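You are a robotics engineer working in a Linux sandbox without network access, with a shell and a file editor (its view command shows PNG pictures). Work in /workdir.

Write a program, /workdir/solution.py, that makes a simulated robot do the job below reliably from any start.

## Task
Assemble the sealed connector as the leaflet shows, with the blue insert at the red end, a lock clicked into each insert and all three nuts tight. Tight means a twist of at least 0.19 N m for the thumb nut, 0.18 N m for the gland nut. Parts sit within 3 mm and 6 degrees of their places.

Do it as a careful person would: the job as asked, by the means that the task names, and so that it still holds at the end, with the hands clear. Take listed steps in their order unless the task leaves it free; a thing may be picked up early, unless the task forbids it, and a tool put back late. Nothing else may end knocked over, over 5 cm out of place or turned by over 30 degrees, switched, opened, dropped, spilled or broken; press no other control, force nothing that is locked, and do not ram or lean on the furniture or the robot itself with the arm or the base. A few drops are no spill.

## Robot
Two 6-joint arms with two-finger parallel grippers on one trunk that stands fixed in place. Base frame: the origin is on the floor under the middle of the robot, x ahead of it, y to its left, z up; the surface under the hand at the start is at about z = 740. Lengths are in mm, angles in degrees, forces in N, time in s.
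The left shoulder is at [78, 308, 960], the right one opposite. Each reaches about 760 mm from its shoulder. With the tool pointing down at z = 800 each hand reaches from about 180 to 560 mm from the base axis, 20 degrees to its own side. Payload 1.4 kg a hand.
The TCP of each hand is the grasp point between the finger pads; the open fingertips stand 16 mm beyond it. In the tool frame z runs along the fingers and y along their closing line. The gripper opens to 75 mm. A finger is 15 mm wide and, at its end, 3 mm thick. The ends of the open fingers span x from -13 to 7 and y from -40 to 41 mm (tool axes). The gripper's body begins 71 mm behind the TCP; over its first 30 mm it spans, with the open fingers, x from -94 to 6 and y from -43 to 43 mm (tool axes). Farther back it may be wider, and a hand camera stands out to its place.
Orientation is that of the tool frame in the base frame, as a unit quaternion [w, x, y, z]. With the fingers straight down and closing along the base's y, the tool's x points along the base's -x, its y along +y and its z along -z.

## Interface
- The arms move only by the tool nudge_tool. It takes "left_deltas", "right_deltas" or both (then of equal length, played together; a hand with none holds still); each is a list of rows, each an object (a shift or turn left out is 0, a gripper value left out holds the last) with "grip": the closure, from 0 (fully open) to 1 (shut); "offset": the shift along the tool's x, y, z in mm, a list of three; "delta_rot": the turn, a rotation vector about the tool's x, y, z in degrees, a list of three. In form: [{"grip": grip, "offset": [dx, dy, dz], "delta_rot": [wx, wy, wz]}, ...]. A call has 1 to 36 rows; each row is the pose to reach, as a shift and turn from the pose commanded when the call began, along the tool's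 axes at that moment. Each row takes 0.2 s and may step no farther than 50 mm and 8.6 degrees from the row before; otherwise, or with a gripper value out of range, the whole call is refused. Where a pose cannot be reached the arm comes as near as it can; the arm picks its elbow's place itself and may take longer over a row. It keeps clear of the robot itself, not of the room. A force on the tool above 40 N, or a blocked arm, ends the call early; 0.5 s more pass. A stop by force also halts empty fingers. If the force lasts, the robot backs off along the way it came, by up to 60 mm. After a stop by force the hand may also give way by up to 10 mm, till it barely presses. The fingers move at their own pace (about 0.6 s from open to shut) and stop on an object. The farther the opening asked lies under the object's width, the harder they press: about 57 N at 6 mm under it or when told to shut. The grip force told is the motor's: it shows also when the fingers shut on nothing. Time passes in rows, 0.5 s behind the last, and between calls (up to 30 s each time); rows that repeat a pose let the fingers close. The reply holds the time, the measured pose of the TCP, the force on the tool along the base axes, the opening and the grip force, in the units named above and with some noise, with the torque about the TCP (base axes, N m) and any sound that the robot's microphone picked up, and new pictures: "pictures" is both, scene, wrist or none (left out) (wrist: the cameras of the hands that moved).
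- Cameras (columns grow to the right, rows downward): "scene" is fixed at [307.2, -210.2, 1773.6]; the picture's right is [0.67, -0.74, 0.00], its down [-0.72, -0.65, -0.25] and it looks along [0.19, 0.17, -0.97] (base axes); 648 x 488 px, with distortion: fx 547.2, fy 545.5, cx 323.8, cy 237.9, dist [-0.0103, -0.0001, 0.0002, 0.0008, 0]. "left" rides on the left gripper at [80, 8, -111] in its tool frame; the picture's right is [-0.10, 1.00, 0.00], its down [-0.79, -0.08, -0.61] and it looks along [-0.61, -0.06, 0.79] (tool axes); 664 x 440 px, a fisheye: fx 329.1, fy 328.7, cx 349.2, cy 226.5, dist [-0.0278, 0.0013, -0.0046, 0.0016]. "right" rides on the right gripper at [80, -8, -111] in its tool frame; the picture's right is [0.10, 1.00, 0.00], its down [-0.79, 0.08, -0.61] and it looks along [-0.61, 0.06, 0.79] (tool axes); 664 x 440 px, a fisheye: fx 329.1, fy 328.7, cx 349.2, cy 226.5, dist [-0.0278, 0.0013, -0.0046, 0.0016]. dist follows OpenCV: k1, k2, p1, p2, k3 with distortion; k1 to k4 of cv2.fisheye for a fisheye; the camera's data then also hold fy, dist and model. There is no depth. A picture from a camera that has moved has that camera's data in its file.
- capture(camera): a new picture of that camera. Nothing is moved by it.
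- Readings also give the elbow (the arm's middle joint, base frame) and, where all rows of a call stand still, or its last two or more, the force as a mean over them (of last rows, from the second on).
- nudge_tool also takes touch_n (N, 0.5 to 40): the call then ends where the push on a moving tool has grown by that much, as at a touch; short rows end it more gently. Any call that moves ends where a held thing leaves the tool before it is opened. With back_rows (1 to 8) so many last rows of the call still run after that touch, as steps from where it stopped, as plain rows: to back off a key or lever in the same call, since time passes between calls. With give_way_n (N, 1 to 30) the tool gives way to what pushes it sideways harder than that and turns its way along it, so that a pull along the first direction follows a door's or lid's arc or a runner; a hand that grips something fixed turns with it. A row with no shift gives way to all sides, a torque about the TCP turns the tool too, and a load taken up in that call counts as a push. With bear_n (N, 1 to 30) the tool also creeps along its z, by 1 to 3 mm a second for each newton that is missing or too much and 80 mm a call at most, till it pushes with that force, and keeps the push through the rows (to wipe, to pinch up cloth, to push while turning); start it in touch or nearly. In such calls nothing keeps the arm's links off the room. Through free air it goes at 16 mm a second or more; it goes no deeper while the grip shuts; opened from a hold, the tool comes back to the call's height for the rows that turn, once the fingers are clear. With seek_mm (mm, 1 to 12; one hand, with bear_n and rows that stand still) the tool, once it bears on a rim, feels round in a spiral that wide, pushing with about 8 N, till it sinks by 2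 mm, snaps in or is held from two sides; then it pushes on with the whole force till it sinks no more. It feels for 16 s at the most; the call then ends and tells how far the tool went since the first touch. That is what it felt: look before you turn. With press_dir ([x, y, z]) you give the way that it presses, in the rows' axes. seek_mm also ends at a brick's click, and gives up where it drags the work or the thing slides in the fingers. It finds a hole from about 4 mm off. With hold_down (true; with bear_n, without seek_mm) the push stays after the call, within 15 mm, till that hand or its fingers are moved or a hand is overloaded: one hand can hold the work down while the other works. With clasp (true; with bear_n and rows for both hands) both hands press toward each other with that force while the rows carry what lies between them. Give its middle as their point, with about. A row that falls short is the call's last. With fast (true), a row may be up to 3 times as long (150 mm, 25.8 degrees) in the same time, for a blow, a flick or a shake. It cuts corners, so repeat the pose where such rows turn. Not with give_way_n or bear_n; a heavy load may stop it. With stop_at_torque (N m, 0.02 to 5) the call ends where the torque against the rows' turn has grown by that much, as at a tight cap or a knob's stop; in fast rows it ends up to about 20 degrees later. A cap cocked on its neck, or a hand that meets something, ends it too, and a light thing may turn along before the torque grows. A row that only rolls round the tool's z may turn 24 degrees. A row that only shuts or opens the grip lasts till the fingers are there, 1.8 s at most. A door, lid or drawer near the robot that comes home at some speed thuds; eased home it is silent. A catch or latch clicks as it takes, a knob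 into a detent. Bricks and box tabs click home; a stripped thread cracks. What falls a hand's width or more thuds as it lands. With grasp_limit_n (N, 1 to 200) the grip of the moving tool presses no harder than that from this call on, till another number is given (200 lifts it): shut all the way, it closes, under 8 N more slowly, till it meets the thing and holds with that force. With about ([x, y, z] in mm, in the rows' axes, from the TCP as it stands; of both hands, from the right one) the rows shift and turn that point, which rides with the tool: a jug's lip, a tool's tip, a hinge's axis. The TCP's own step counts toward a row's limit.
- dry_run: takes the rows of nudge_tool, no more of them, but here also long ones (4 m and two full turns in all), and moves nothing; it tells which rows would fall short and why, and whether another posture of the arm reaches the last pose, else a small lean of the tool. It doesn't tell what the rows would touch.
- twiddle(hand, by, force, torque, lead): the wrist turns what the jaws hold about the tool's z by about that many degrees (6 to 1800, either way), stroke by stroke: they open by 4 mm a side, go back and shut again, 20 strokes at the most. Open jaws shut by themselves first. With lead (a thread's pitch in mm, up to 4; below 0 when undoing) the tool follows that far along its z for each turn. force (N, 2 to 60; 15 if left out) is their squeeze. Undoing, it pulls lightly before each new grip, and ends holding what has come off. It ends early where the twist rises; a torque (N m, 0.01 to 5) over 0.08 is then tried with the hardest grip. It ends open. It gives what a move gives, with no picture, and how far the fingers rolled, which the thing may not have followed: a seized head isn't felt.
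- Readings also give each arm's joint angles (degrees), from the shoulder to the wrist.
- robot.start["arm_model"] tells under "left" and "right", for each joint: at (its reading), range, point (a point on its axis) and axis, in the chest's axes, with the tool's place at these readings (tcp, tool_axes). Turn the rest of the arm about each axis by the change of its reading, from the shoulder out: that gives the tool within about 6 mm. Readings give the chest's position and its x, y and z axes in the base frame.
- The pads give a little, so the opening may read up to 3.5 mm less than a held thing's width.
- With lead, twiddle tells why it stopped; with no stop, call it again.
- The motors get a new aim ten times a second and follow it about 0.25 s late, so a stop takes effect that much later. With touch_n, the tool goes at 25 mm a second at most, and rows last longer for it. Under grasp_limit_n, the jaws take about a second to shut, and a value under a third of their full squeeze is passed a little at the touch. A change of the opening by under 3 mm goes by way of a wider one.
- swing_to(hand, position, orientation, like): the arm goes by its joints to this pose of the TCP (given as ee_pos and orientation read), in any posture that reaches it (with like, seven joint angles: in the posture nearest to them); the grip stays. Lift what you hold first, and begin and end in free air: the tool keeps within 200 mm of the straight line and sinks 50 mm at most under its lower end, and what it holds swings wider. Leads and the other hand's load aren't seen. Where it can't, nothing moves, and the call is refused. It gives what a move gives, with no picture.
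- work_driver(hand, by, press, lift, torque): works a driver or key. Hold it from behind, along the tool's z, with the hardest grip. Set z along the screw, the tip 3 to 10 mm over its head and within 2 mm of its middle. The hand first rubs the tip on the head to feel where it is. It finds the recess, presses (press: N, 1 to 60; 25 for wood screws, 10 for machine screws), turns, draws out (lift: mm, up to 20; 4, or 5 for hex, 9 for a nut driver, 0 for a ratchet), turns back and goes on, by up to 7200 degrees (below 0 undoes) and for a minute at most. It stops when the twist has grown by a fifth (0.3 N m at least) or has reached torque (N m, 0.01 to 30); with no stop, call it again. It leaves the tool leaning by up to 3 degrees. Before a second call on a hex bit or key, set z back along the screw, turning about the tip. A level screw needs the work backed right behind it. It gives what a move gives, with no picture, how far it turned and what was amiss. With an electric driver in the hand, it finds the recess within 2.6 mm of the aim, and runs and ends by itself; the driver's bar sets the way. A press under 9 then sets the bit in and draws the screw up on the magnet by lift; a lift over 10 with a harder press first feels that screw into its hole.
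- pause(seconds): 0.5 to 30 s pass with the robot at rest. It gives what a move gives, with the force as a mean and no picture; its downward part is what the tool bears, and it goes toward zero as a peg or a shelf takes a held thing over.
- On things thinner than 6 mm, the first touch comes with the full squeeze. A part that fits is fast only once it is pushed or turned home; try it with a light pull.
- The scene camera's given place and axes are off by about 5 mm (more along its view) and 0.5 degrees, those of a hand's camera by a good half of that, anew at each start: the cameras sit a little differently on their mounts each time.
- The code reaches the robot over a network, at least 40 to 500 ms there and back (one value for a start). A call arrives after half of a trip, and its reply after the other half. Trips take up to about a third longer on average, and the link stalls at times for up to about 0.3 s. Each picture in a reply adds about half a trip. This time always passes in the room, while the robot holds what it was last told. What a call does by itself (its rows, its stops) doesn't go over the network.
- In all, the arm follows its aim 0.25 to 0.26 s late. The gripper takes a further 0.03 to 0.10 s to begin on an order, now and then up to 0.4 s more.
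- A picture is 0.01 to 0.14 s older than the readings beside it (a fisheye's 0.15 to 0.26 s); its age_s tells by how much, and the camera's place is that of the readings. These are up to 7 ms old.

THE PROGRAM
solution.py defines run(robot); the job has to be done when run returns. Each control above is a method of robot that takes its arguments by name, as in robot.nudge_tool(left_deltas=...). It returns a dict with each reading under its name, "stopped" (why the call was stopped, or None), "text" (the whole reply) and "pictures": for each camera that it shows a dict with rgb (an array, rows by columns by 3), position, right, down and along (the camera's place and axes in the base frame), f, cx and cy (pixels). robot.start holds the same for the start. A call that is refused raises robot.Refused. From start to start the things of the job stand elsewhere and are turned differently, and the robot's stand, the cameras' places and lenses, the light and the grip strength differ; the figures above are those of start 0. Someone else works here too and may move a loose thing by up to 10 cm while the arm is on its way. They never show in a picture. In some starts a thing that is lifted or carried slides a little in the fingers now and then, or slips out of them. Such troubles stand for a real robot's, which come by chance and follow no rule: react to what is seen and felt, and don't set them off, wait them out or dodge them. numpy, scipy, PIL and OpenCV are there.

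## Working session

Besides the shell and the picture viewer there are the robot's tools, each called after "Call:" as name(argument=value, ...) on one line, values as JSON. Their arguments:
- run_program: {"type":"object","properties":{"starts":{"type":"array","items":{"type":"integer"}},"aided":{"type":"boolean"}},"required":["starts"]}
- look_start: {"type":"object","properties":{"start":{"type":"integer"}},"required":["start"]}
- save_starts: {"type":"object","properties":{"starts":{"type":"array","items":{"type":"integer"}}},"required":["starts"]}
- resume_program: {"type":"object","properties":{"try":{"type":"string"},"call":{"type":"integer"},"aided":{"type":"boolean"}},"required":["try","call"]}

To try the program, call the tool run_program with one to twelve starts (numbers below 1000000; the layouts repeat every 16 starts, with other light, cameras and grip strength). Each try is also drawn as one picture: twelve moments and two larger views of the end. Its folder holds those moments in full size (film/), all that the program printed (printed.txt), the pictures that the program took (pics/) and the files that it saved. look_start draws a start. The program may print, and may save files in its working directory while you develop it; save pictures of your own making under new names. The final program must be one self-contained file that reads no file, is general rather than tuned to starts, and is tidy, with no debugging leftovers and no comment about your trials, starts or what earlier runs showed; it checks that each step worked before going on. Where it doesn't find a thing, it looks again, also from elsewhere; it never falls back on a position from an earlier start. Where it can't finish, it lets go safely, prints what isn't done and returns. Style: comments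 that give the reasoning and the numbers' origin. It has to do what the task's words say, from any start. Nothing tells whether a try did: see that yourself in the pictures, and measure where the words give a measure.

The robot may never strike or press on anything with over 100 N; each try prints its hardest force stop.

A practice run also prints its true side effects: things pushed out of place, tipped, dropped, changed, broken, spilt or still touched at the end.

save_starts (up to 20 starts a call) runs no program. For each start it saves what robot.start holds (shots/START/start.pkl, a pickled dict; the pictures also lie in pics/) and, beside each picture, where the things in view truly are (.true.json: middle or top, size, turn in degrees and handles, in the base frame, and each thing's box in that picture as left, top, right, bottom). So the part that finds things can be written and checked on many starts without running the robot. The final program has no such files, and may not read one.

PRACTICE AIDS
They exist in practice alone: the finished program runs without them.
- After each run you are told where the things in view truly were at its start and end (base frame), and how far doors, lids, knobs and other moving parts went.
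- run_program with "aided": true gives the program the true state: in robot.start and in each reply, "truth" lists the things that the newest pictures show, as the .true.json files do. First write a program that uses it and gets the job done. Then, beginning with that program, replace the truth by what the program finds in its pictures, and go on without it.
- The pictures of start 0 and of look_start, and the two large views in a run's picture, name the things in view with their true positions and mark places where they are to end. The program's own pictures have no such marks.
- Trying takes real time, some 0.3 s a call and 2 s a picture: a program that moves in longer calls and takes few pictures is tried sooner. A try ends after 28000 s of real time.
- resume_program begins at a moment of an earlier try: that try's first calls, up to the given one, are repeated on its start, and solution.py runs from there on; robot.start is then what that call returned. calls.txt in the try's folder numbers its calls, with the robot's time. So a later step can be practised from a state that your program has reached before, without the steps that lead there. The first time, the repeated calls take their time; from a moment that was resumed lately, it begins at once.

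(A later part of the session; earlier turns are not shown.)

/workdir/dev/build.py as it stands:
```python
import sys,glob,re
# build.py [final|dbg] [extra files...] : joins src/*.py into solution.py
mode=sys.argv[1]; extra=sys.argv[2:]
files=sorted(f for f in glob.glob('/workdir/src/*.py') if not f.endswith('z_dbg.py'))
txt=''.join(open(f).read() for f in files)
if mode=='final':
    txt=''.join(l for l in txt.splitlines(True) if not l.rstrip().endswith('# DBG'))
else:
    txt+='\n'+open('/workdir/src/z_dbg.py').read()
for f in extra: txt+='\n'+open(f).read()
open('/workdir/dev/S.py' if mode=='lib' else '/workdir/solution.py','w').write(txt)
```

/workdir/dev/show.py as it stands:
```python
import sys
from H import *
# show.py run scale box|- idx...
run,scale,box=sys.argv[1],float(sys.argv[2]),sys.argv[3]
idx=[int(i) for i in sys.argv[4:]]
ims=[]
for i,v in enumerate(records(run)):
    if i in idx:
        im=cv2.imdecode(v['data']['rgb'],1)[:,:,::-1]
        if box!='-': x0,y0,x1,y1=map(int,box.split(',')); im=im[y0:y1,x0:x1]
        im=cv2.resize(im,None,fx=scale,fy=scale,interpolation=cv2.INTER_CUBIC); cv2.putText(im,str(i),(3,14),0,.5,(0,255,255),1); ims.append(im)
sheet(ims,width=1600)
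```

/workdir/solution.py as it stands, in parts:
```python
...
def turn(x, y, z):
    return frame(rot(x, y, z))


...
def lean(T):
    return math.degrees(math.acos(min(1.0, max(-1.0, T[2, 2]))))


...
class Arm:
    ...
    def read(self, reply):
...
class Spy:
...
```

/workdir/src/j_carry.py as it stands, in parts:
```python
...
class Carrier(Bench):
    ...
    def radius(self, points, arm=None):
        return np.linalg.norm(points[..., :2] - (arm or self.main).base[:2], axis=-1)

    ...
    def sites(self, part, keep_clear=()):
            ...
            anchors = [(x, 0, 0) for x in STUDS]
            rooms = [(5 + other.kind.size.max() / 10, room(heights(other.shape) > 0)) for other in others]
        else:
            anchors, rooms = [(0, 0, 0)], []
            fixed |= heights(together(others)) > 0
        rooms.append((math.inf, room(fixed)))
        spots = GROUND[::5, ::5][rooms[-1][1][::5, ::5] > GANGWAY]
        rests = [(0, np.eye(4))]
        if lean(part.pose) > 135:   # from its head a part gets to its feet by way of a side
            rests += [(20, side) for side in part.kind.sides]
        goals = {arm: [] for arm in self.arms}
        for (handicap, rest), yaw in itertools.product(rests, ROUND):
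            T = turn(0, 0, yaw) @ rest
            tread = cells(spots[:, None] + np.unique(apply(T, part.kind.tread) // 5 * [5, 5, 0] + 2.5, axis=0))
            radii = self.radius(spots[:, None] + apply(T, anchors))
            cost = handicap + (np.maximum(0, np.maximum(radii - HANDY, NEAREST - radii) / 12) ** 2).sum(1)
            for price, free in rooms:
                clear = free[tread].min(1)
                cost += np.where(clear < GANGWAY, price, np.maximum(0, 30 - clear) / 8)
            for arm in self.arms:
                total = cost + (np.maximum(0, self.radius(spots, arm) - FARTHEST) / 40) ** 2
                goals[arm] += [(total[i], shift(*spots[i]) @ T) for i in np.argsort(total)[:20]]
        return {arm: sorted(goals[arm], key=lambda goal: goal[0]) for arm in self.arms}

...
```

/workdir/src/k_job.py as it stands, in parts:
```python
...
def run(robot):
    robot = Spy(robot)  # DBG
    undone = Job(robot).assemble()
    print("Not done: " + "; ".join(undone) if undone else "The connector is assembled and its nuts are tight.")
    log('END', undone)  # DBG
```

```bash
cd /workdir; python3 - <<'E'
s=open('/workdir/src/j_carry.py').read()
s=s.replace('''        if lean(part.pose) > 135:   # from its head a part gets to its feet by way of a side
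            rests += [(20, side) for side in part.kind.sides]
''','''        if lean(part.pose) > 45:   # one that can't be stood up at once is laid with its top toward the arm
            rests += [(20, side @ turn(0, 0, yaw)) for side in part.kind.sides for yaw in (0, 180)]
''').replace('''            for price, free in rooms:
''','''            cost += 4 * (spots - self.main.base)[:, :2] @ T[:2, 2] / self.radius(spots)
            for price, free in rooms:
''')
open('/workdir/src/j_carry.py','w').write(s)
s=open('/workdir/src/k_job.py').read()
s=s.replace('''    robot = Spy(robot)  # DBG
''','''    robot = Spy(robot)  # DBG
''')
open('/workdir/src/k_job.py','w').write(s)
E
cd dev; python3 p1.py 4 8 10 12 14 > /tmp/o0 & sleep 2; python3 p1.py 9 11 13 15; wait; cat /tmp/o0; cd ..; df -h /workdir | tail -1; du -sh runs; python3 dev/build.py dbg; python3 -c "import ast;ast.parse(open('solution.py').read())"
```

```text
9 thu:r5w26c1>(350,-170) she:r20w54c8>(430,-180) blu:l10w30c2>(290,50) whi:l15w30c2>(290,50) gre:l40w30c5>(290,50) yel:r10w30c2 loc:r35w24c4>(280,50) loc:l10w24c1>(280,50) loc:l5w24c5>(280,50) loc:l30w8c4>(280,50) gas:r-10w52c2 hoo:r15w52c2 thu:r15w26c2 gla:r20w34c2 6
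11 she:r10w54c8>(440,-120) blu:l10w30c1>(240,-40) gre:l20w19c3>(250,-30) loc:r10w24c2 loc:l15w24c2>(240,0) loc:l5w24c1>(250,50) gas:r0w52c10 hoo:r10w52c2 5
13 thu:r5w26c2>(280,50) she:r25w54c11>(400,-100) blu:l40w30c6>(300,-90) blu:r10w30c1 gre:l30w19c5>(300,-90) yel:l10w30c3>(300,-90) loc:l10w24c9 loc:l10w24c2>(330,-80) loc:l10w24c2>(300,-90) loc:l10w24c2>(300,-90) gas:r10w52c13 hoo:r30w22c7 thu:r15w26c2 thu:r10w26c1 gla:r-10w34c2 7
15 she:r10w54c8>(440,-110) blu:l5w30c2>(270,-40) whi:r-10w30c5 gre:l25w30c3>(280,-60) yel:l10w30c2>(280,-40) loc:r10w24c3 loc:l10w24c1>(270,-40) loc:l5w24c1>(270,-40) loc:l10w24c2>(270,-40) gas:r25w52c6 hoo:r40w22c7>(280,30) thu:r10w26c2 thu:r20w26c2 6
4 she:r15w54c9>(450,-150) blu:l20w30c2>(290,10) whi:l15w30c2>(290,10) gre:l25w19c3>(290,-20) yel:l10w30c2>(290,10) yel:r10w30c2 loc:l45w24c6>(290,-60) loc:l10w24c1>(290,20) loc:l25w8c3>(290,-60) loc:l100w24c18>(297,-53) loc:r-45w24c7>(290,-60) hoo:r20w52c2 thu:r-10w26c2 thu:r25w26c3 gla:r10w34c2 5
8 thu:r5w26c3>(280,-40) she:r30w54c23>(390,-70) she:r5w5c20>(390,-70) she:r5w5c20>(390,-70) she:r5w5c20>(390,-70) she:r5w5c20>(390,-70) she:r5w5c20>(390,-70) she:r5w5c20>(390,-70) she:r5w5c20>(390,-70) she:r5w5c20>(390,-70) FAIL the shell could not be brought into reach 7
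10 she:r10w54c2>(380,-90) blu:l10w30c1>(300,40) blu:r10w30c2 gre:r35w30c4>(290,20) yel:r10w30c1 loc:r10w24c2 loc:r10w24c2 loc:l10w24c7 loc:l15w24c9 gas:r15w52c2 hoo:r10w52c2 thu:r10w26c2 4
12 she:r25w5c5>(420,-200) blu:l35w19c4>(290,-100) whi:r10w30c2 gre:r10w30c4 yel:l15w19c3>(290,-100) loc:r10w24c2 loc:l10w24c2>(290,-90) loc:l20w24c2>(290,-90) loc:l35w24c5>(290,-90) gas:r10w52c23 hoo:r15w52c2 thu:r10w26c2 4
14 she:r20w54c8>(410,-160) blu:l30w30c5>(280,-50) gre:l20w30c3>(280,-50) yel:r15w30c5 loc:l5w24c2>(280,-50) loc:l5w24c2>(280,-50) loc:l20w24c3>(280,-50) loc:l30w24c4>(280,-50) hoo:r15w52c2 thu:r10w26c2 gla:r-10w34c2 5
/dev/vda        252G  2.4G   79G   3% /
970M	runs
```

Call:
run_program(starts=[7,2,5,4], aided=true)

```text
start 7: the program ran to its end; ended at 639 s after 195 calls; force stops 0; side effects: none; picture: runs/023_start7/film.png
truly, at the start (base frame, mm): connector shell middle [480.0, -15.0, 780.0], turned -90.0 degrees; blue contact insert middle [559.0, 34.0, 758.0], turned -78.0 degrees; white contact insert middle [531.0, 121.0, 758.0], turned 69.0 degrees; green contact insert middle [554.0, 172.0, 758.0], turned 38.0 degrees; yellow contact insert middle [368.0, 108.0, 758.0], turned -13.0 degrees; gasket middle [294.0, -8.0, 749.0], turned 107.0 degrees; connector hood middle [553.0, -192.0, 768.0], turned -168.0 degrees; insert lock middle [290.0, 124.0, 750.0], turned 140.0 degrees; insert lock middle [440.0, 128.0, 750.0], turned 110.0 degrees; insert lock middle [440.0, 222.0, 757.0], turned 3.0 degrees; insert lock middle [630.0, 175.0, 750.0], turned -122.0 degrees; thumb nut middle [381.0, -155.0, 747.0], turned -85.0 degrees; thumb nut middle [305.0, -144.0, 747.0], turned -140.0 degrees; gland nut middle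 [291.0, -241.0, 749.0], turned 149.0 degrees; gasket rest middle [353.0, -15.0, 746.0], turned -90.0 degrees; clothes peg middle [350.0, 430.0, 745.0], turned -10.0 degrees
truly, at the end (base frame, mm): connector shell middle [427.0, -168.0, 780.0], turned -105.0 degrees; blue contact insert middle [436.0, -133.0, 764.0], turned 75.0 degrees; white contact insert middle [531.0, 121.0, 758.0], turned 69.0 degrees; green contact insert middle [554.0, 172.0, 758.0], turned 38.0 degrees; yellow contact insert middle [368.0, 108.0, 758.0], turned -13.0 degrees; gasket middle [294.0, -8.0, 749.0], turned 107.0 degrees; connector hood middle [553.0, -192.0, 768.0], turned -168.0 degrees; insert lock middle [290.0, 124.0, 750.0], turned 140.0 degrees; insert lock middle [440.0, 128.0, 750.0], turned 110.0 degrees; insert lock middle [440.0, 222.0, 757.0], turned 3.0 degrees; insert lock middle [630.0, 175.0, 750.0], turned -122.0 degrees; thumb nut middle [381.0, -155.0, 747.0], turned -85.0 degrees; thumb nut middle [305.0, -144.0, 747.0], turned -140.0 degrees; gland nut middle [291.0, -241.0, 749.0], turned 149.0 degrees; clothes peg middle [350.0, 430.0, 745.0], turned -10.0 degrees; peg tub middle [350.0, 305.0, 760.0], turned -90.0 degrees
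fit the white insert: the left arm was stopped on its way
fit the white insert: the left arm was stopped on its way
fit the white insert: the left arm was stopped on its way
fit the white insert: the left arm was stopped on its way
fit the white insert: the left arm was stopped on its way
fit the white insert: the left arm was stopped on its way
Not done: fit the white insert; fit the green insert; fit the yellow insert; fit the lock; fit the lock; fit the lock; fit the lock; fit the gasket; fit the hood; fit the thumb nut; tighten the thumb nut; fit the thumb nut; tighten the thumb nut; fit the gland nut; tighten the gland nut

start 2: the program ran to its end; ended at 457 s after 149 calls; force stops 3, the hardest at 48 N; side effects: none; picture: runs/023_start2/film.png
truly, at the start (base frame, mm): connector shell middle [533.0, -62.0, 780.0], turned 0.0 degrees; blue contact insert middle [501.0, 39.0, 758.0], turned -90.0 degrees; white contact insert middle [326.0, 2.0, 758.0], turned 19.0 degrees; green contact insert middle [550.0, 41.0, 758.0], turned -20.0 degrees; yellow contact insert middle [447.0, 49.0, 758.0], turned 9.0 degrees; gasket middle [366.0, -119.0, 754.0], turned 102.0 degrees; connector hood middle [542.0, -286.0, 768.0], turned 168.0 degrees; insert lock middle [391.0, 107.0, 757.0], turned 0.0 degrees; insert lock middle [352.0, 58.0, 750.0], turned -90.0 degrees; insert lock middle [483.0, 107.0, 757.0], turned 0.0 degrees; insert lock middle [605.0, 76.0, 750.0], turned -177.0 degrees; thumb nut middle [293.0, -170.0, 747.0], turned -168.0 degrees; thumb nut middle [292.0, -343.0, 747.0], turned -35.0 degrees; gland nut middle [323.0, -269.0, 749.0], turned 28.0 degrees; gasket rest middle [353.0, -115.0, 746.0], turned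 -90.0 degrees; peg tub middle [350.0, 205.0, 760.0], turned -90.0 degrees
truly, at the end (base frame, mm): connector shell middle [445.0, -84.0, 780.0], turned 118.0 degrees; blue contact insert middle [462.0, -116.0, 764.0], turned 118.0 degrees; white contact insert middle [326.0, 2.0, 758.0], turned 19.0 degrees; green contact insert middle [550.0, 41.0, 758.0], turned -20.0 degrees; yellow contact insert middle [447.0, 49.0, 758.0], turned 9.0 degrees; gasket middle [366.0, -119.0, 754.0], turned 102.0 degrees; connector hood middle [542.0, -286.0, 768.0], turned 168.0 degrees; insert lock middle [391.0, 107.0, 757.0], turned 0.0 degrees; insert lock middle [352.0, 58.0, 750.0], turned -90.0 degrees; insert lock middle [483.0, 107.0, 757.0], turned 0.0 degrees; insert lock middle [605.0, 76.0, 750.0], turned -177.0 degrees; thumb nut middle [293.0, -170.0, 747.0], turned -168.0 degrees; thumb nut middle [292.0, -343.0, 747.0], turned -35.0 degrees; gland nut middle [323.0, -269.0, 749.0], turned 28.0 degrees; clothes peg middle [350.0, 330.0, 745.0], turned -10.0 degrees; peg tub middle [350.0, 205.0, 760.0], turned -90.0 degrees
fit the white insert: the left arm was stopped on its way
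fit the white insert: the left arm was stopped on its way
fit the white insert: the left arm was stopped on its way
fit the white insert: the left arm was stopped on its way
fit the white insert: the left arm was stopped on its way
fit the white insert: the left arm was stopped on its way
Not done: fit the white insert; fit the green insert; fit the yellow insert; fit the lock; fit the lock; fit the lock; fit the lock; fit the gasket; fit the hood; fit the thumb nut; tighten the thumb nut; fit the thumb nut; tighten the thumb nut; fit the gland nut; tighten the gland nut

start 5: the program ran to its end; ended at 919 s after 500 calls; force stops 0; side effects: none; picture: runs/023_start5/film.png
truly, at the start (base frame, mm): connector shell middle [529.0, -42.0, 780.0], turned 11.0 degrees; blue contact insert middle [582.0, 51.0, 758.0], turned -28.0 degrees; white contact insert middle [379.0, 157.0, 758.0], turned -172.0 degrees; green contact insert middle [600.0, 114.0, 758.0], turned 163.0 degrees; yellow contact insert middle [451.0, 165.0, 758.0], turned -3.0 degrees; gasket middle [345.0, 35.0, 754.0], turned -91.0 degrees; connector hood middle [568.0, -149.0, 768.0], turned 7.0 degrees; insert lock middle [505.0, 187.0, 750.0], turned -170.0 degrees; insert lock middle [505.0, 274.0, 757.0], turned -6.0 degrees; insert lock middle [551.0, 269.0, 757.0], turned -6.0 degrees; insert lock middle [509.0, 120.0, 750.0], turned 95.0 degrees; thumb nut middle [418.0, -133.0, 747.0], turned 96.0 degrees; thumb nut middle [336.0, -206.0, 747.0], turned 66.0 degrees; gland nut middle [277.0, -16.0, 749.0], turned -42.0 degrees; clothes peg middle [350.0, 480.0, 745.0], turned -10.0 degrees; gasket rest middle [345.0, 35.0, 746.0], turned -91.0 degrees
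truly, at the end (base frame, mm): connector shell middle [375.0, -88.0, 780.0], turned 26.0 degrees; white contact insert middle [364.0, -93.0, 764.0], turned 26.0 degrees; green contact insert middle [385.0, -82.0, 764.0], turned 26.0 degrees; yellow contact insert middle [407.0, -72.0, 764.0], turned -154.0 degrees; gasket middle [375.0, -88.0, 758.0], turned -154.0 degrees; connector hood middle [376.0, -88.0, 789.0], turned 26.0 degrees; insert lock middle [407.0, -72.0, 782.0], turned -153.0 degrees; insert lock middle [385.0, -82.0, 782.0], turned 26.0 degrees; insert lock middle [364.0, -93.0, 782.0], turned -154.0 degrees; thumb nut middle [418.0, -133.0, 747.0], turned 96.0 degrees; thumb nut middle [336.0, -206.0, 747.0], turned 66.0 degrees; gland nut middle [277.0, -16.0, 749.0], turned -42.0 degrees; peg tub middle [350.0, 355.0, 760.0], turned -90.0 degrees; clothes peg middle [350.0, 480.0, 745.0], turned -10.0 degrees; lock rack middle [528.0, 271.0, 748.0], turned -96.0 degrees; orange t-shirt middle [548.0, 597.0, 766.0], its own corners (two of the hem, then the upper outer ends) [[567.0, 596.0, 741.0], [515.0, 639.0, 741.0], [482.0, 666.0, 745.0], [635.0, 551.0, 741.0]], the middle of its top edge [508.0, 705.0, 741.0], 24% lying open
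fit the hood: the hood stands 5 mm too high
fit the hood: the hood stands 4 mm too high
fit the hood: the hood does not go down
fit the hood: the hood stands 4 mm too high
fit the hood: the hood stands 3 mm too high
fit the hood: the hood stands 3 mm too high
Not done: fit the hood; fit the thumb nut; tighten the thumb nut; fit the thumb nut; tighten the thumb nut; fit the gland nut; tighten the gland nut

start 4: the program ran to its end; ended at 844 s after 365 calls; force stops 0; side effects: insert lock is still touched; picture: runs/023_start4/film.png
truly, at the start (base frame, mm): connector shell middle [512.0, -73.0, 780.0], turned 60.0 degrees; blue contact insert middle [535.0, 55.0, 758.0], turned 161.0 degrees; white contact insert middle [495.0, 148.0, 758.0], turned -9.0 degrees; green contact insert middle [603.0, 206.0, 758.0], turned 96.0 degrees; yellow contact insert middle [502.0, 102.0, 758.0], turned 99.0 degrees; gasket middle [369.0, -118.0, 755.0], turned -91.0 degrees; connector hood middle [575.0, -236.0, 768.0], turned -8.0 degrees; insert lock middle [325.0, 255.0, 744.0], turned 95.0 degrees; insert lock middle [531.0, 287.0, 750.0], turned -156.0 degrees; insert lock middle [523.0, 243.0, 744.0], turned -17.0 degrees; insert lock middle [598.0, 155.0, 750.0], turned 93.0 degrees; thumb nut middle [373.0, -130.0, 747.0], turned 152.0 degrees; thumb nut middle [385.0, -205.0, 747.0], turned 180.0 degrees; gland nut middle [290.0, -127.0, 749.0], turned -17.0 degrees; gasket rest middle [353.0, -15.0, 746.0], turned -90.0 degrees; clothes peg middle [350.0, 430.0, 745.0], turned -10.0 degrees
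truly, at the end (base frame, mm): connector shell middle [275.0, 1.0, 780.0], turned 87.0 degrees; blue contact insert middle [273.0, -35.0, 764.0], turned 87.0 degrees; white contact insert middle [275.0, -11.0, 764.0], turned -94.0 degrees; green contact insert middle [276.0, 13.0, 764.0], turned 87.0 degrees; yellow contact insert middle [277.0, 37.0, 764.0], turned 87.0 degrees; gasket middle [369.0, -118.0, 755.0], turned -91.0 degrees; connector hood middle [575.0, -236.0, 768.0], turned -8.0 degrees; insert lock middle [264.0, -426.0, 967.0], turned -14.0 degrees; insert lock middle [273.0, -35.0, 782.0], turned 88.0 degrees; insert lock middle [523.0, 243.0, 744.0], turned -17.0 degrees; insert lock middle [275.0, -11.0, 782.0], turned 86.0 degrees; thumb nut middle [373.0, -130.0, 747.0], turned 152.0 degrees; thumb nut middle [385.0, -205.0, 747.0], turned 180.0 degrees; gland nut middle [290.0, -127.0, 749.0], turned -17.0 degrees; clothes peg middle [350.0, 430.0, 745.0], turned -10.0 degrees; peg tub middle [350.0, 308.0, 760.0], turned -91.0 degrees
fit the blue insert: the right arm was stopped on its way
fit the blue insert: the right arm was stopped on its way
fit the white insert: the left arm was stopped on its way
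fit the lock: row 1 steps farther than a row can; nothing moved
fit the lock: the right arm was stopped on its way
fit the lock: the right arm was stopped on its way
fit the lock: the right arm was stopped on its way
fit the lock: the right arm was stopped on its way
fit the lock: the right arm was stopped on its way
the right arm was stopped on its way
Not done: fit the lock; fit the lock; fit the gasket; fit the hood; fit the thumb nut; tighten the thumb nut; fit the thumb nut; tighten the thumb nut; fit the gland nut; tighten the gland nut
```

```bash
cd /workdir; cat > dev/lg.sh <<'E'
#!/bin/bash
# lg.sh run pattern [width]
grep -hE "$2" /workdir/runs/$1/out.txt | sed -E "s/np.float64\(([^)]*)\)/\1/g; s/  +/ /g; s/\[ /[/g; s/\.0([], )])/\1/g; s/\.([] ])/\1/g" | cut -c1-${3:-170}
E
for s in 7 2 4; do dev/lg.sh 023_start$s "stopped|out of reach" 330 | head -3; done; dev/lg.sh 023_start2 "FOUND"; dev/lg.sh 023_start5 "PICK|CONFIRM|INSPECT|ENTER|PUSHED|PRESSED|PUT|HUNT|SETBACK" 135 | head -90
```

```text
[96] l 10 at [196.5 368.4 923.9] err [5.6 3.5 41.6 -10.7 20 -0.1] F [0.3 1 0.4] w 75.2 left hand out of reach, approached as far as the arm can: row 5 (row 5: the arm would meet the robot's body; short by 11 mm and 6 degrees)
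[96] SETBACK fit the white insert the left arm was stopped on its way
[116] l 16 at [218.3 471.8 811.5] err [3.3 -0.7 1.7 -0.9 -0.9 1.6] F [1 -0.5 -0.9] w 32.8 left hand out of reach, approached as far as the arm can: row 13 (row 13: the arm would meet the robot's body; short by 3 mm and 2 degrees)
[56] l 4 at [308.2 11.7 818 ] err [-1.7 1.9 26.5 0.8 0.8 0.3] F [-0.8 -0.2 15.4] w 29.4 stops so far: 1, the hardest at 48 N | stopped in row 4 (left hand): the force on the tool passed its limit at 48 N (the readings are from after the stop); the commanded pose is now the measured one
[57] l 11 at [307.9 11.5 818.1] err [-2 1.7 31.7 0.6 0.6 0.5] F [-0.2 0 16.2] w 29.4 stops so far: 2, the hardest at 48 N | stopped in row 8 (left hand): the force on the tool passed its limit at 44 N (the readings are from after the stop); the commanded pose is now the measured one
[58] l 7 at [308.3 10.6 819 ] err [-1.6 0.8 41.5 0.5 0.6 0.7] F [1.1 0 11.9] w 29.4 stops so far: 3, the hardest at 48 N | stopped in row 2 (left hand): the force on the tool passed its limit at 45 N (the readings are from after the stop); the commanded pose is now the measured one
[37] r 16 at [480.2 -50.2 847.7] err [190.2 -48.3 59.1 0.6 0.2 -25.4] F [-1.9 -1.2 -0.6] w 0 stopped in row 7 (right hand): the held thing left the tool; the commanded pose is now the measured one
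[37] SETBACK fit the blue insert the right arm was stopped on its way
[47] r 15 at [430.1 -25.6 848.4] err [140.2 -23.3 61.2 0.4 -0.2 -18.6] F [-2.5 -2.1 -0.2] w 0 stopped in row 8 (right hand): the held thing left the tool; the commanded pose is now the measured one
[26] FOUND hood [(0.38, 238, 446, 771, 91), (0.37, 212, 489, 738, 1)]
[26] FOUND blue insert [(0.94, 483, 36, 738, 0)]
[26] FOUND white insert [(0.72, 210, 396, 781, 180), (0.66, 220, 335, 772, 180)]
[26] FOUND green insert [(0.66, 531, 42, 777, 180), (0.64, 513, 20, 747, 90)]
[26] FOUND yellow insert [(0.93, 447, 48, 743, 1), (0.54, 427, 47, 739, 1)]
[26] FOUND gland nut [(0.34, 225, 345, 740, 0), (0.26, 217, 329, 768, 180)]
[26] FOUND gasket [(0.9, 361, -124, 763, 0)]
[26] FOUND thumb nut [(0.53, 220, 353, 758, 180), (0.37, 220, 333, 741, 0), (0.25, 222, 279, 744, 0)]
[26] FOUND lock [(0.9, 332, 53, 739, 0), (0.78, 584, 78, 738, 0), (0.61, 369, 103, 748, 0), (0.52, 462, 106, 746, 0), (0.35, 636, 62, 744, 90)]
[26] PICK shell right cost 7 pitch 15 w 54 at [528 -41 740] 0 to [370 -100 740] 30
[30] CONFIRM shell 0.9 [-0.5 -0.6 -0.2 0.2 0.1 -0.2] TRUE [529, -42, 780] yaw 11 tilt 0 foot 740.0
[40] PUT [-0.5 0.3 -0.7 0.1 0 0.3] [-2.7 -2.5 11.1]
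[43] CONFIRM shell 0.86 [0.7 -0.1 0.2 0.1 0.2 0.2] TRUE [370, -100, 780] yaw 30 tilt 0 foot 740.0
[43] PICK blue insert left cost 3.3 pitch 30 w 30 at [581 52 740] 0 to [270 40 740] 90
[46] CONFIRM blue insert 0.96 [-0.2 -0.2 -0.4 -0 -0.1 0.4] TRUE [582, 51, 758] yaw -28 tilt 0 foot 740.0
[56] PUT [-1.7 0.5 -0.3 0.2 0.3 -0.2] [-1.1 3.3 10.5]
[59] CONFIRM blue insert 0.98 [-2.6 -0.3 0.6 0.1 -0.1 1 ] TRUE [270, 36, 758] yaw -89 tilt 0 foot 740.0
[59] PICK blue insert right cost 1.4 pitch 10 w 30 at [270 36 741] 0 to [339 -118 746] 30
[62] CONFIRM blue insert 0.96 [0.6 0.8 -0.2 0.1 -0.1 0.1] TRUE [270, 36, 758] yaw -89 tilt 0 foot 740.0
[76] ENTER [1 1] [0.8, 0.7, 1.8, 1.9] -8.6 2.5 5.7 [0.4 1 -0.8]
[81] PUSHED -1.4 [-2 -0.9 25.1] 
[84] INSPECT blue insert 0.94 90 [-0 -0 0.4 -0.1 -0.8 0.1] TRUE [339, -115, 764] yaw -150 tilt 0 foot 746.0
[84] PICK white insert left cost 53.7 pitch 135 w 19 at [247 360 772] 180 to [289 -54 755] 150
[87] CONFIRM white insert 0.04 [6.1 0.5 -0.1 -0.1 1 4.5] TRUE [379, 157, 758] yaw -172 tilt 0 foot 740.0
[90] HUNT white insert [(0.82, 376, 159, 736, 0)]
[90] PICK white insert left cost 6.6 pitch 0 w 30 at [376 159 736] 0 to [360 -103 746] -151
[91] CONFIRM white insert 0.9 [2.2 -2 3.5 0.7 0.1 0.6] TRUE [379, 157, 758] yaw -172 tilt 0 foot 740.0
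[106] ENTER [-1 1] [1.8, 2.2, inf, inf] -7.9 -4.3 5.2 [1.3 -1.8 -0.1]
[114] PUSHED -2.2 [-2.2 -1.2 21.8] 
[117] INSPECT white insert 0.81 105 [0 0.1 0.6 -0.4 0.4 -0.1] TRUE [355, -101, 764] yaw 29 tilt 0 foot 746.0
[117] PICK green insert left cost 3 pitch 25 w 30 at [599 115 740] 0 to [270 40 740] -90
[119] CONFIRM green insert 0.95 [0.6 -2.6 -0.1 -0.2 0.2 -0.6] TRUE [600, 114, 758] yaw 163 tilt 0 foot 740.0
[129] PUT [-0.2 -1 -1.3 -0.3 0.2 0 ] [-0.7 3.7 17.4]
[132] CONFIRM green insert 0.96 [1.1 -2.7 0.9 -0.1 -0 -0.1] TRUE [267, 40, 758] yaw 90 tilt 0 foot 740.0
[132] PICK green insert right cost 1.4 pitch 10 w 30 at [266 39 741] 0 to [376 -90 750] -151
[135] CONFIRM green insert 0.99 [-0.5 -0.2 0.1 -0.1 0.2 -0.2] TRUE [267, 40, 758] yaw 90 tilt 0 foot 740.0
[149] ENTER [1 -1] [1.2, 1.3, 1.7, 1.8] -5.300000000000001 4.4 -4.8 [-0.4 0.3 1.2]
[156] PUSHED -2.7 [-2.9 -0.4 23.8] 
[159] INSPECT green insert 0.99 97 [0 0 0.5 -0 -0.5 -0 ] TRUE [381, -91, 764] yaw 28 tilt 0 foot 746.0
[159] PICK yellow insert left cost 7.1 pitch -5 w 30 at [450 167 740] 0 to [401 -80 746] -151
[161] CONFIRM yellow insert 0.98 [0.6 -0.3 -0.5 0.3 0.3 0.2] TRUE [451, 165, 758] yaw -3 tilt 0 foot 740.0
[176] ENTER [-1 1] [2.1, 2.5, inf, inf] -6.5 -5.3 7.4 [-0.6 -0.4 -0.4]
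[184] PUSHED -2.1 [-2.8 0.4 20.4] 
[187] INSPECT yellow insert 0.87 106 [0 -0 -0.1 -0 0.3 -0.1] TRUE [396, -76, 764] yaw -151 tilt 0 foot 746.0
[187] PICK lock left cost 6.9 pitch 10 w 24 at [503 188 739] 0 to [332 -112 775] 29
[189] CONFIRM lock 0.88 [0.9 -0.2 -0.2 -0 -0.2 -0.2] TRUE [505, 187, 750] yaw -170 tilt 0 foot 740.0
[203] ENTER [1 1] [1.3, 3, inf, inf] -5.4 3.5 7.1 [-0.7 0.8 -0.1]
[206] PUSHED -0.6 [-1.6 1.1 3.9] heard: snap
[209] INSPECT lock 0.83 54 [-0 -0 0.4 0 -0.1 0.1] TRUE [334, -107, 782] yaw -150 tilt 0 foot 772.0
[209] PICK lock left cost 7.1 pitch 10 w 24 at [507 122 740] 0 to [354 -97 775] -152
[211] CONFIRM lock 0.93 [0.3 -0.7 -0.6 0.2 -0.5 0 ] TRUE [509, 120, 750] yaw 95 tilt 0 foot 740.0
[226] ENTER [1 1] [1.2, 2.6, inf, inf] -6.6 4.9 6 [-0.6 -0.3 0.6]
[229] PUSHED -1.5 [0.1 -0.3 4 ] heard: snap
[232] INSPECT lock 0.82 72 [0.1 0.1 0.9 -0.3 -0.3 0 ] TRUE [356, -91, 782] yaw -152 tilt 0 foot 772.0
[232] PICK lock left cost 11.8 pitch 10 w 24 at [549 270 747] 0 to [378 -80 774] 27
[234] CONFIRM lock 0.77 [-0.1 -0.3 0.5 0.1 -0.4 -0.4] TRUE [551, 269, 757] yaw -6 tilt 0 foot 747.0
[249] ENTER [1 1] [1.2, 2.6, inf, inf] -4.4 3.3 3.8 [0.2 0 0.7]
[252] PUSHED -0.5 [0.3 -2 5.1] heard: snap
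[255] INSPECT lock 0.89 64 [-0 -0 0.6 -0.1 -0.4 0.1] TRUE [379, -77, 782] yaw 27 tilt 0 foot 772.0
[255] PICK lock left cost 4.9 pitch 25 w 24 at [504 275 745] 0 to [270 40 740] -90
[256] CONFIRM lock 0.78 [-1.5 -0.2 0.4 -0.3 -0.3 -0.5] TRUE [505, 274, 757] yaw -6 tilt 0 foot 747.0
[267] PUT [1.4 0.5 -0.4 -0.1 -0.1 0.2] [-0.8 2.9 14.9]
[270] CONFIRM lock 0.96 [1.8 0.7 1.5 -0.3 0.4 0.8] TRUE [272, 36, 750] yaw -89 tilt 0 foot 740.0
[270] PICK lock right cost 1.6 pitch 10 w 24 at [271 37 742] 0 to [399 -67 774] -153
[273] CONFIRM lock 0.87 [0.3 -0.4 -0.9 -0.1 0.3 0.5] TRUE [272, 36, 750] yaw -89 tilt 0 foot 740.0
[287] ENTER [1 -1] [1.2, 1.5, 2.2, 2.4] -6.6 4.9 -5.1 [-1.4 -0.2 1.1]
[289] PUSHED -1.2 [-2.7 -0.9 1.9] heard: snap
[292] INSPECT lock 0.91 58 [-0 0 0.3 -0 -0.3 0 ] TRUE [404, -70, 782] yaw -153 tilt 0 foot 772.0
[292] PICK gasket right cost 1.5 pitch 10 w 52 at [343 36 752] 0 to [372 -85 756] 25
[293] CONFIRM gasket 0.93 [-0.8 -1 1.1 -0.6 -0.3 0.2] TRUE [345, 35, 754] yaw -91 tilt 0 foot 752.0
[321] INSPECT gasket 0.97 138 [0.2 -0.1 1.1 0.1 0.4 -0.2] TRUE [372, -85, 758] yaw -155 tilt 0 foot 756.0
[321] PICK hood right cost 2.2 pitch 20 w 52 at [568 -147 740] 0 to [371 -85 762] 26
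[322] CONFIRM hood 0.92 [-0.7 -0.4 0.1 -0.3 0.1 0 ] TRUE [568, -149, 768] yaw 7 tilt 0 foot 740.0
[349] INSPECT hood 0.48 232 [0.4 -0.3 4.6 0.3 -0.5 0.1] TRUE [373, -85, 789] yaw 25 tilt 0 foot 761.0
[349] SETBACK fit the hood the hood stands 5 mm too high
[350] CONFIRM shell 0.8 [1.5 -0 2.3 0 0.3 0.5] TRUE [372, -85, 780] yaw 25 tilt 0 foot 740.0
[350] PICK hood right cost 1.5 pitch 10 w 52 at [368 -85 763] 0 to [369 -85 761] 26
[351] CONFIRM hood 0.89 [4.2 -1.8 -1.3 0.3 0.5 -0.1] TRUE [373, -85, 789] yaw 25 tilt 0 foot 761.0
[378] INSPECT hood 0.55 256 [-1 0.1 4.5 0.7 1.5 -0.1] TRUE [372, -86, 789] yaw 25 tilt 0 foot 761.0
[378] SETBACK fit the hood the hood stands 4 mm too high
[379] CONFIRM shell 0.82 [-0.9 -2.5 1.4 -0.4 0.7 0.8] TRUE [372, -85, 780] yaw 25 tilt 0 foot 740.0
[379] PICK hood right cost 1.5 pitch 10 w 52 at [370 -85 764] 1 to [370 -87 761] 26
[380] CONFIRM hood 0.89 [1.7 -1.8 -2.6 0.3 0.9 0.1] TRUE [372, -86, 789] yaw 25 tilt 0 foot 761.0
[403] SETBACK fit the hood the hood does not go down
[404] CONFIRM shell 0.92 [-2.1 0.5 0.3 0 0.1 0.6] TRUE [374, -86, 780] yaw 26 tilt 0 foot 740.0
[408] PUT [-1.1 1.3 0 -0 0.2 -0.2] [-0.4 -0.8 3 ]
[411] CONFIRM hood 0.91 [-0.3 0.1 1.1 -0.1 0.3 -0.2] TRUE [458, -180, 768] yaw 15 tilt 0 foot 740.0
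[411] PICK hood right cost 1.5 pitch 10 w 52 at [458 -179 741] 0 to [371 -87 761] 26
[412] CONFIRM hood 0.93 [-0.2 -0.9 -1 0 0 -0.1] TRUE [458, -180, 768] yaw 15 tilt 0 foot 740.0
[441] INSPECT hood 0.8 261 [-1.2 -1.7 3.5 0.2 0.7 2.1] TRUE [375, -87, 789] yaw 26 tilt 0 foot 761.0
[441] SETBACK fit the hood the hood stands 4 mm too high
[442] CONFIRM shell 0.73 [4.1 -4.5 -1.9 0.8 -0.1 2.5] TRUE [375, -87, 780] yaw 26 tilt 0 foot 740.0
[442] PICK hood right cost 1.5 pitch 10 w 52 at [375 -85 762] 1 to [380 -88 757] 26
[443] CONFIRM hood 0.86 [-1.5 -2.6 -0.2 0.4 0.8 2.1] TRUE [375, -87, 789] yaw 26 tilt 0 foot 761.0
[470] INSPECT hood 0.9 279 [-0 0.7 3 1 -0.2 0.2] TRUE [375, -88, 789] yaw 26 tilt 0 foot 761.0
[470] SETBACK fit the hood the hood stands 3 mm too high
[471] CONFIRM shell 0.71 [5.2 -4.5 -2.6 0.6 -0.3 0.3] TRUE [375, -87, 780] yaw 26 tilt 0 foot 740.0
[471] PICK hood right cost 1.5 pitch 10 w 52 at [375 -87 762] 1 to [381 -89 757] 26
[472] CONFIRM hood 0.84 [-0.4 -0.6 -0.4 0.7 -0.1 0.1] TRUE [375, -88, 789] yaw 26 tilt 0 foot 761.0
```

```bash
cd /workdir; python3 dev/show.py 023_start2 0.47 - 0 1 2 3 4 5 6 7 8 9 10 11 12 13 14 15 16 17 18 19; dev/lg.sh 023_start4 "PICK|CONFIRM|INSPECT|ENTER|PRESSED|HUNT|SETBACK|left the tool" 135 | head -24;  dev/lg.sh 023_start4 "PICK|CONFIRM|INSPECT|ENTER|PRESSED|HUNT|SETBACK|left the tool|out of r" 235 | tail -24 | head -12
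```

```text
[26] PICK shell right cost 6 pitch 15 w 54 at [512 -73 740] 0 to [290 0 740] 90
[30] CONFIRM shell 0.88 [-0.5 -0.9 -0.3 0.1 -0.2 -0.2] TRUE [512, -73, 780] yaw 60 tilt 0 foot 740.0
[37] r 16 at [480.2 -50.2 847.7] err [190.2 -48.3 59.1 0.6 0.2 -25.4] F [-1.9 -1.2 -0.6] w 0 stopped in row 7 (right hand): the held th
[37] SETBACK fit the blue insert the right arm was stopped on its way
[39] HUNT shell [(0.89, 510, -74, 742, 0), (0.22, 732, -137, 743, 1), (0.16, 715, 219, 743, 0)]
[39] PICK shell right cost 6 pitch 15 w 54 at [510 -74 742] 0 to [290 0 740] 90
[40] CONFIRM shell 0.87 [0.4 0.4 -2.2 0.1 0.1 -0 ] TRUE [510, -74, 780] yaw 60 tilt 0 foot 740.0
[47] r 15 at [430.1 -25.6 848.4] err [140.2 -23.3 61.2 0.4 -0.2 -18.6] F [-2.5 -2.1 -0.2] w 0 stopped in row 8 (right hand): the held t
[47] SETBACK fit the blue insert the right arm was stopped on its way
[49] HUNT shell [(0.85, 507, -73, 741, 1), (0.06, 242, 32, 737, 0), (0.02, 670, -83, 739, 1)]
[49] PICK shell right cost 6 pitch 15 w 54 at [507 -73 741] 1 to [290 0 740] 90
[50] CONFIRM shell 0.86 [-0 -0.3 -1.4 -0.3 0.1 0 ] TRUE [508, -74, 780] yaw 60 tilt 0 foot 740.0
[63] CONFIRM shell 0.9 [0.7 -0.5 2.3 0.4 -0.7 0.2] TRUE [291, 0, 780] yaw 90 tilt 0 foot 740.0
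[63] PICK blue insert left cost 10.2 pitch 15 w 30 at [534 55 740] 0 to [290 -35 748] 90
[67] CONFIRM blue insert 0 [0.1 -0.4 -0 0 0 -0 ] TRUE [570, -33, 758] yaw 157 tilt 0 foot 740.0
[69] HUNT blue insert [(0.98, 567, -33, 742, 1)]
[69] PICK blue insert right cost 4.4 pitch 35 w 19 at [567 -33 742] 1 to [460 -180 740] 60
[72] CONFIRM blue insert 1 [-2.1 -0.4 -2.8 -0.7 -0 1.7] TRUE [570, -33, 758] yaw 157 tilt 0 foot 740.0
[85] CONFIRM blue insert 0.94 [1.8 0.6 0.4 -0.2 -0.2 -0.9] TRUE [463, -181, 758] yaw 59 tilt 0 foot 740.0
[85] PICK blue insert right cost 1.4 pitch 10 w 30 at [461 -178 740] 0 to [290 -35 748] 90
[86] CONFIRM blue insert 1 [-3.2 -4.9 -1.9 0.3 0.1 0.3] TRUE [463, -181, 758] yaw 59 tilt 0 foot 740.0
[100] ENTER [1 1] [0.7, 0.9, 1.4, 2.2] -6.1 5.5 6.4 [0 -0.7 -0.5]
[109] INSPECT blue insert 0.86 95 [-0 -0.1 0.5 -0.3 -0.4 0.4] TRUE [286, -31, 764] yaw 89 tilt 0 foot 746.0
[109] PICK white insert left cost 32 pitch 140 w 19 at [224 490 773] 180 to [430 -72 755] 180
[332] PICK lock right cost 1.5 pitch 5 w 24 at [442 -208 741] 0 to [275 17 774] 87
[334] CONFIRM lock 0.46 [-3.6 3.7 -1 -0.1 0 0.2] TRUE [440, -200, 744] yaw -90 tilt 90 foot 740.0
[337] HUNT lock [(0.64, 438, -212, 747, 90)]
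[339] HUNT lock [(0.71, 437, -198, 736, 0), (0.3, 746, -18, 754, 0), (0.29, 775, -5, 743, 0)]
[339] PICK lock right cost 1.4 pitch 5 w 24 at [437 -198 736] 0 to [275 17 774] 87
[340] CONFIRM lock 0.6 [-0.5 -3.6 -4 0.1 0.1 -1.7] TRUE [440, -200, 744] yaw -90 tilt 90 foot 740.0
[352] r 6 at [280.3 18.9 808.7] err [-3.5 -1.2 7.1 8.6 0.3 -2 ] F [0.2 2 7.5] w 22.7 right hand out of reach, approached as far as the arm can: row 5 (row 5: joint 4 at its end (1 is at the shoulder); short by 3 mm and 6 degrees)
[353] SETBACK fit the lock row 1 steps farther than a row can; nothing moved
[354] CONFIRM shell 0.64 [-2.8 0.3 0.5 0.1 0.1 0.3] TRUE [275, 1, 780] yaw 87 tilt 0 foot 740.0
[355] r 15 at [417.1 -226.5 810.9] err [-27 -9.2 22.1 -0 -0.4 0.1] F [-1.6 -0.6 1.4] w 22.7 right hand out of reach, approached as far as the arm can: row 12 (row 12: joint 4 at its end (1 is at the shoulder); short by 9 mm and 0 degre
[355] SETBACK fit the lock the right arm was stopped on its way
[356] CONFIRM shell 0.69 [-0.3 0.4 0.5 0.1 0.1 0 ] TRUE [275, 1, 780] yaw 87 tilt 0 foot 740.0
```

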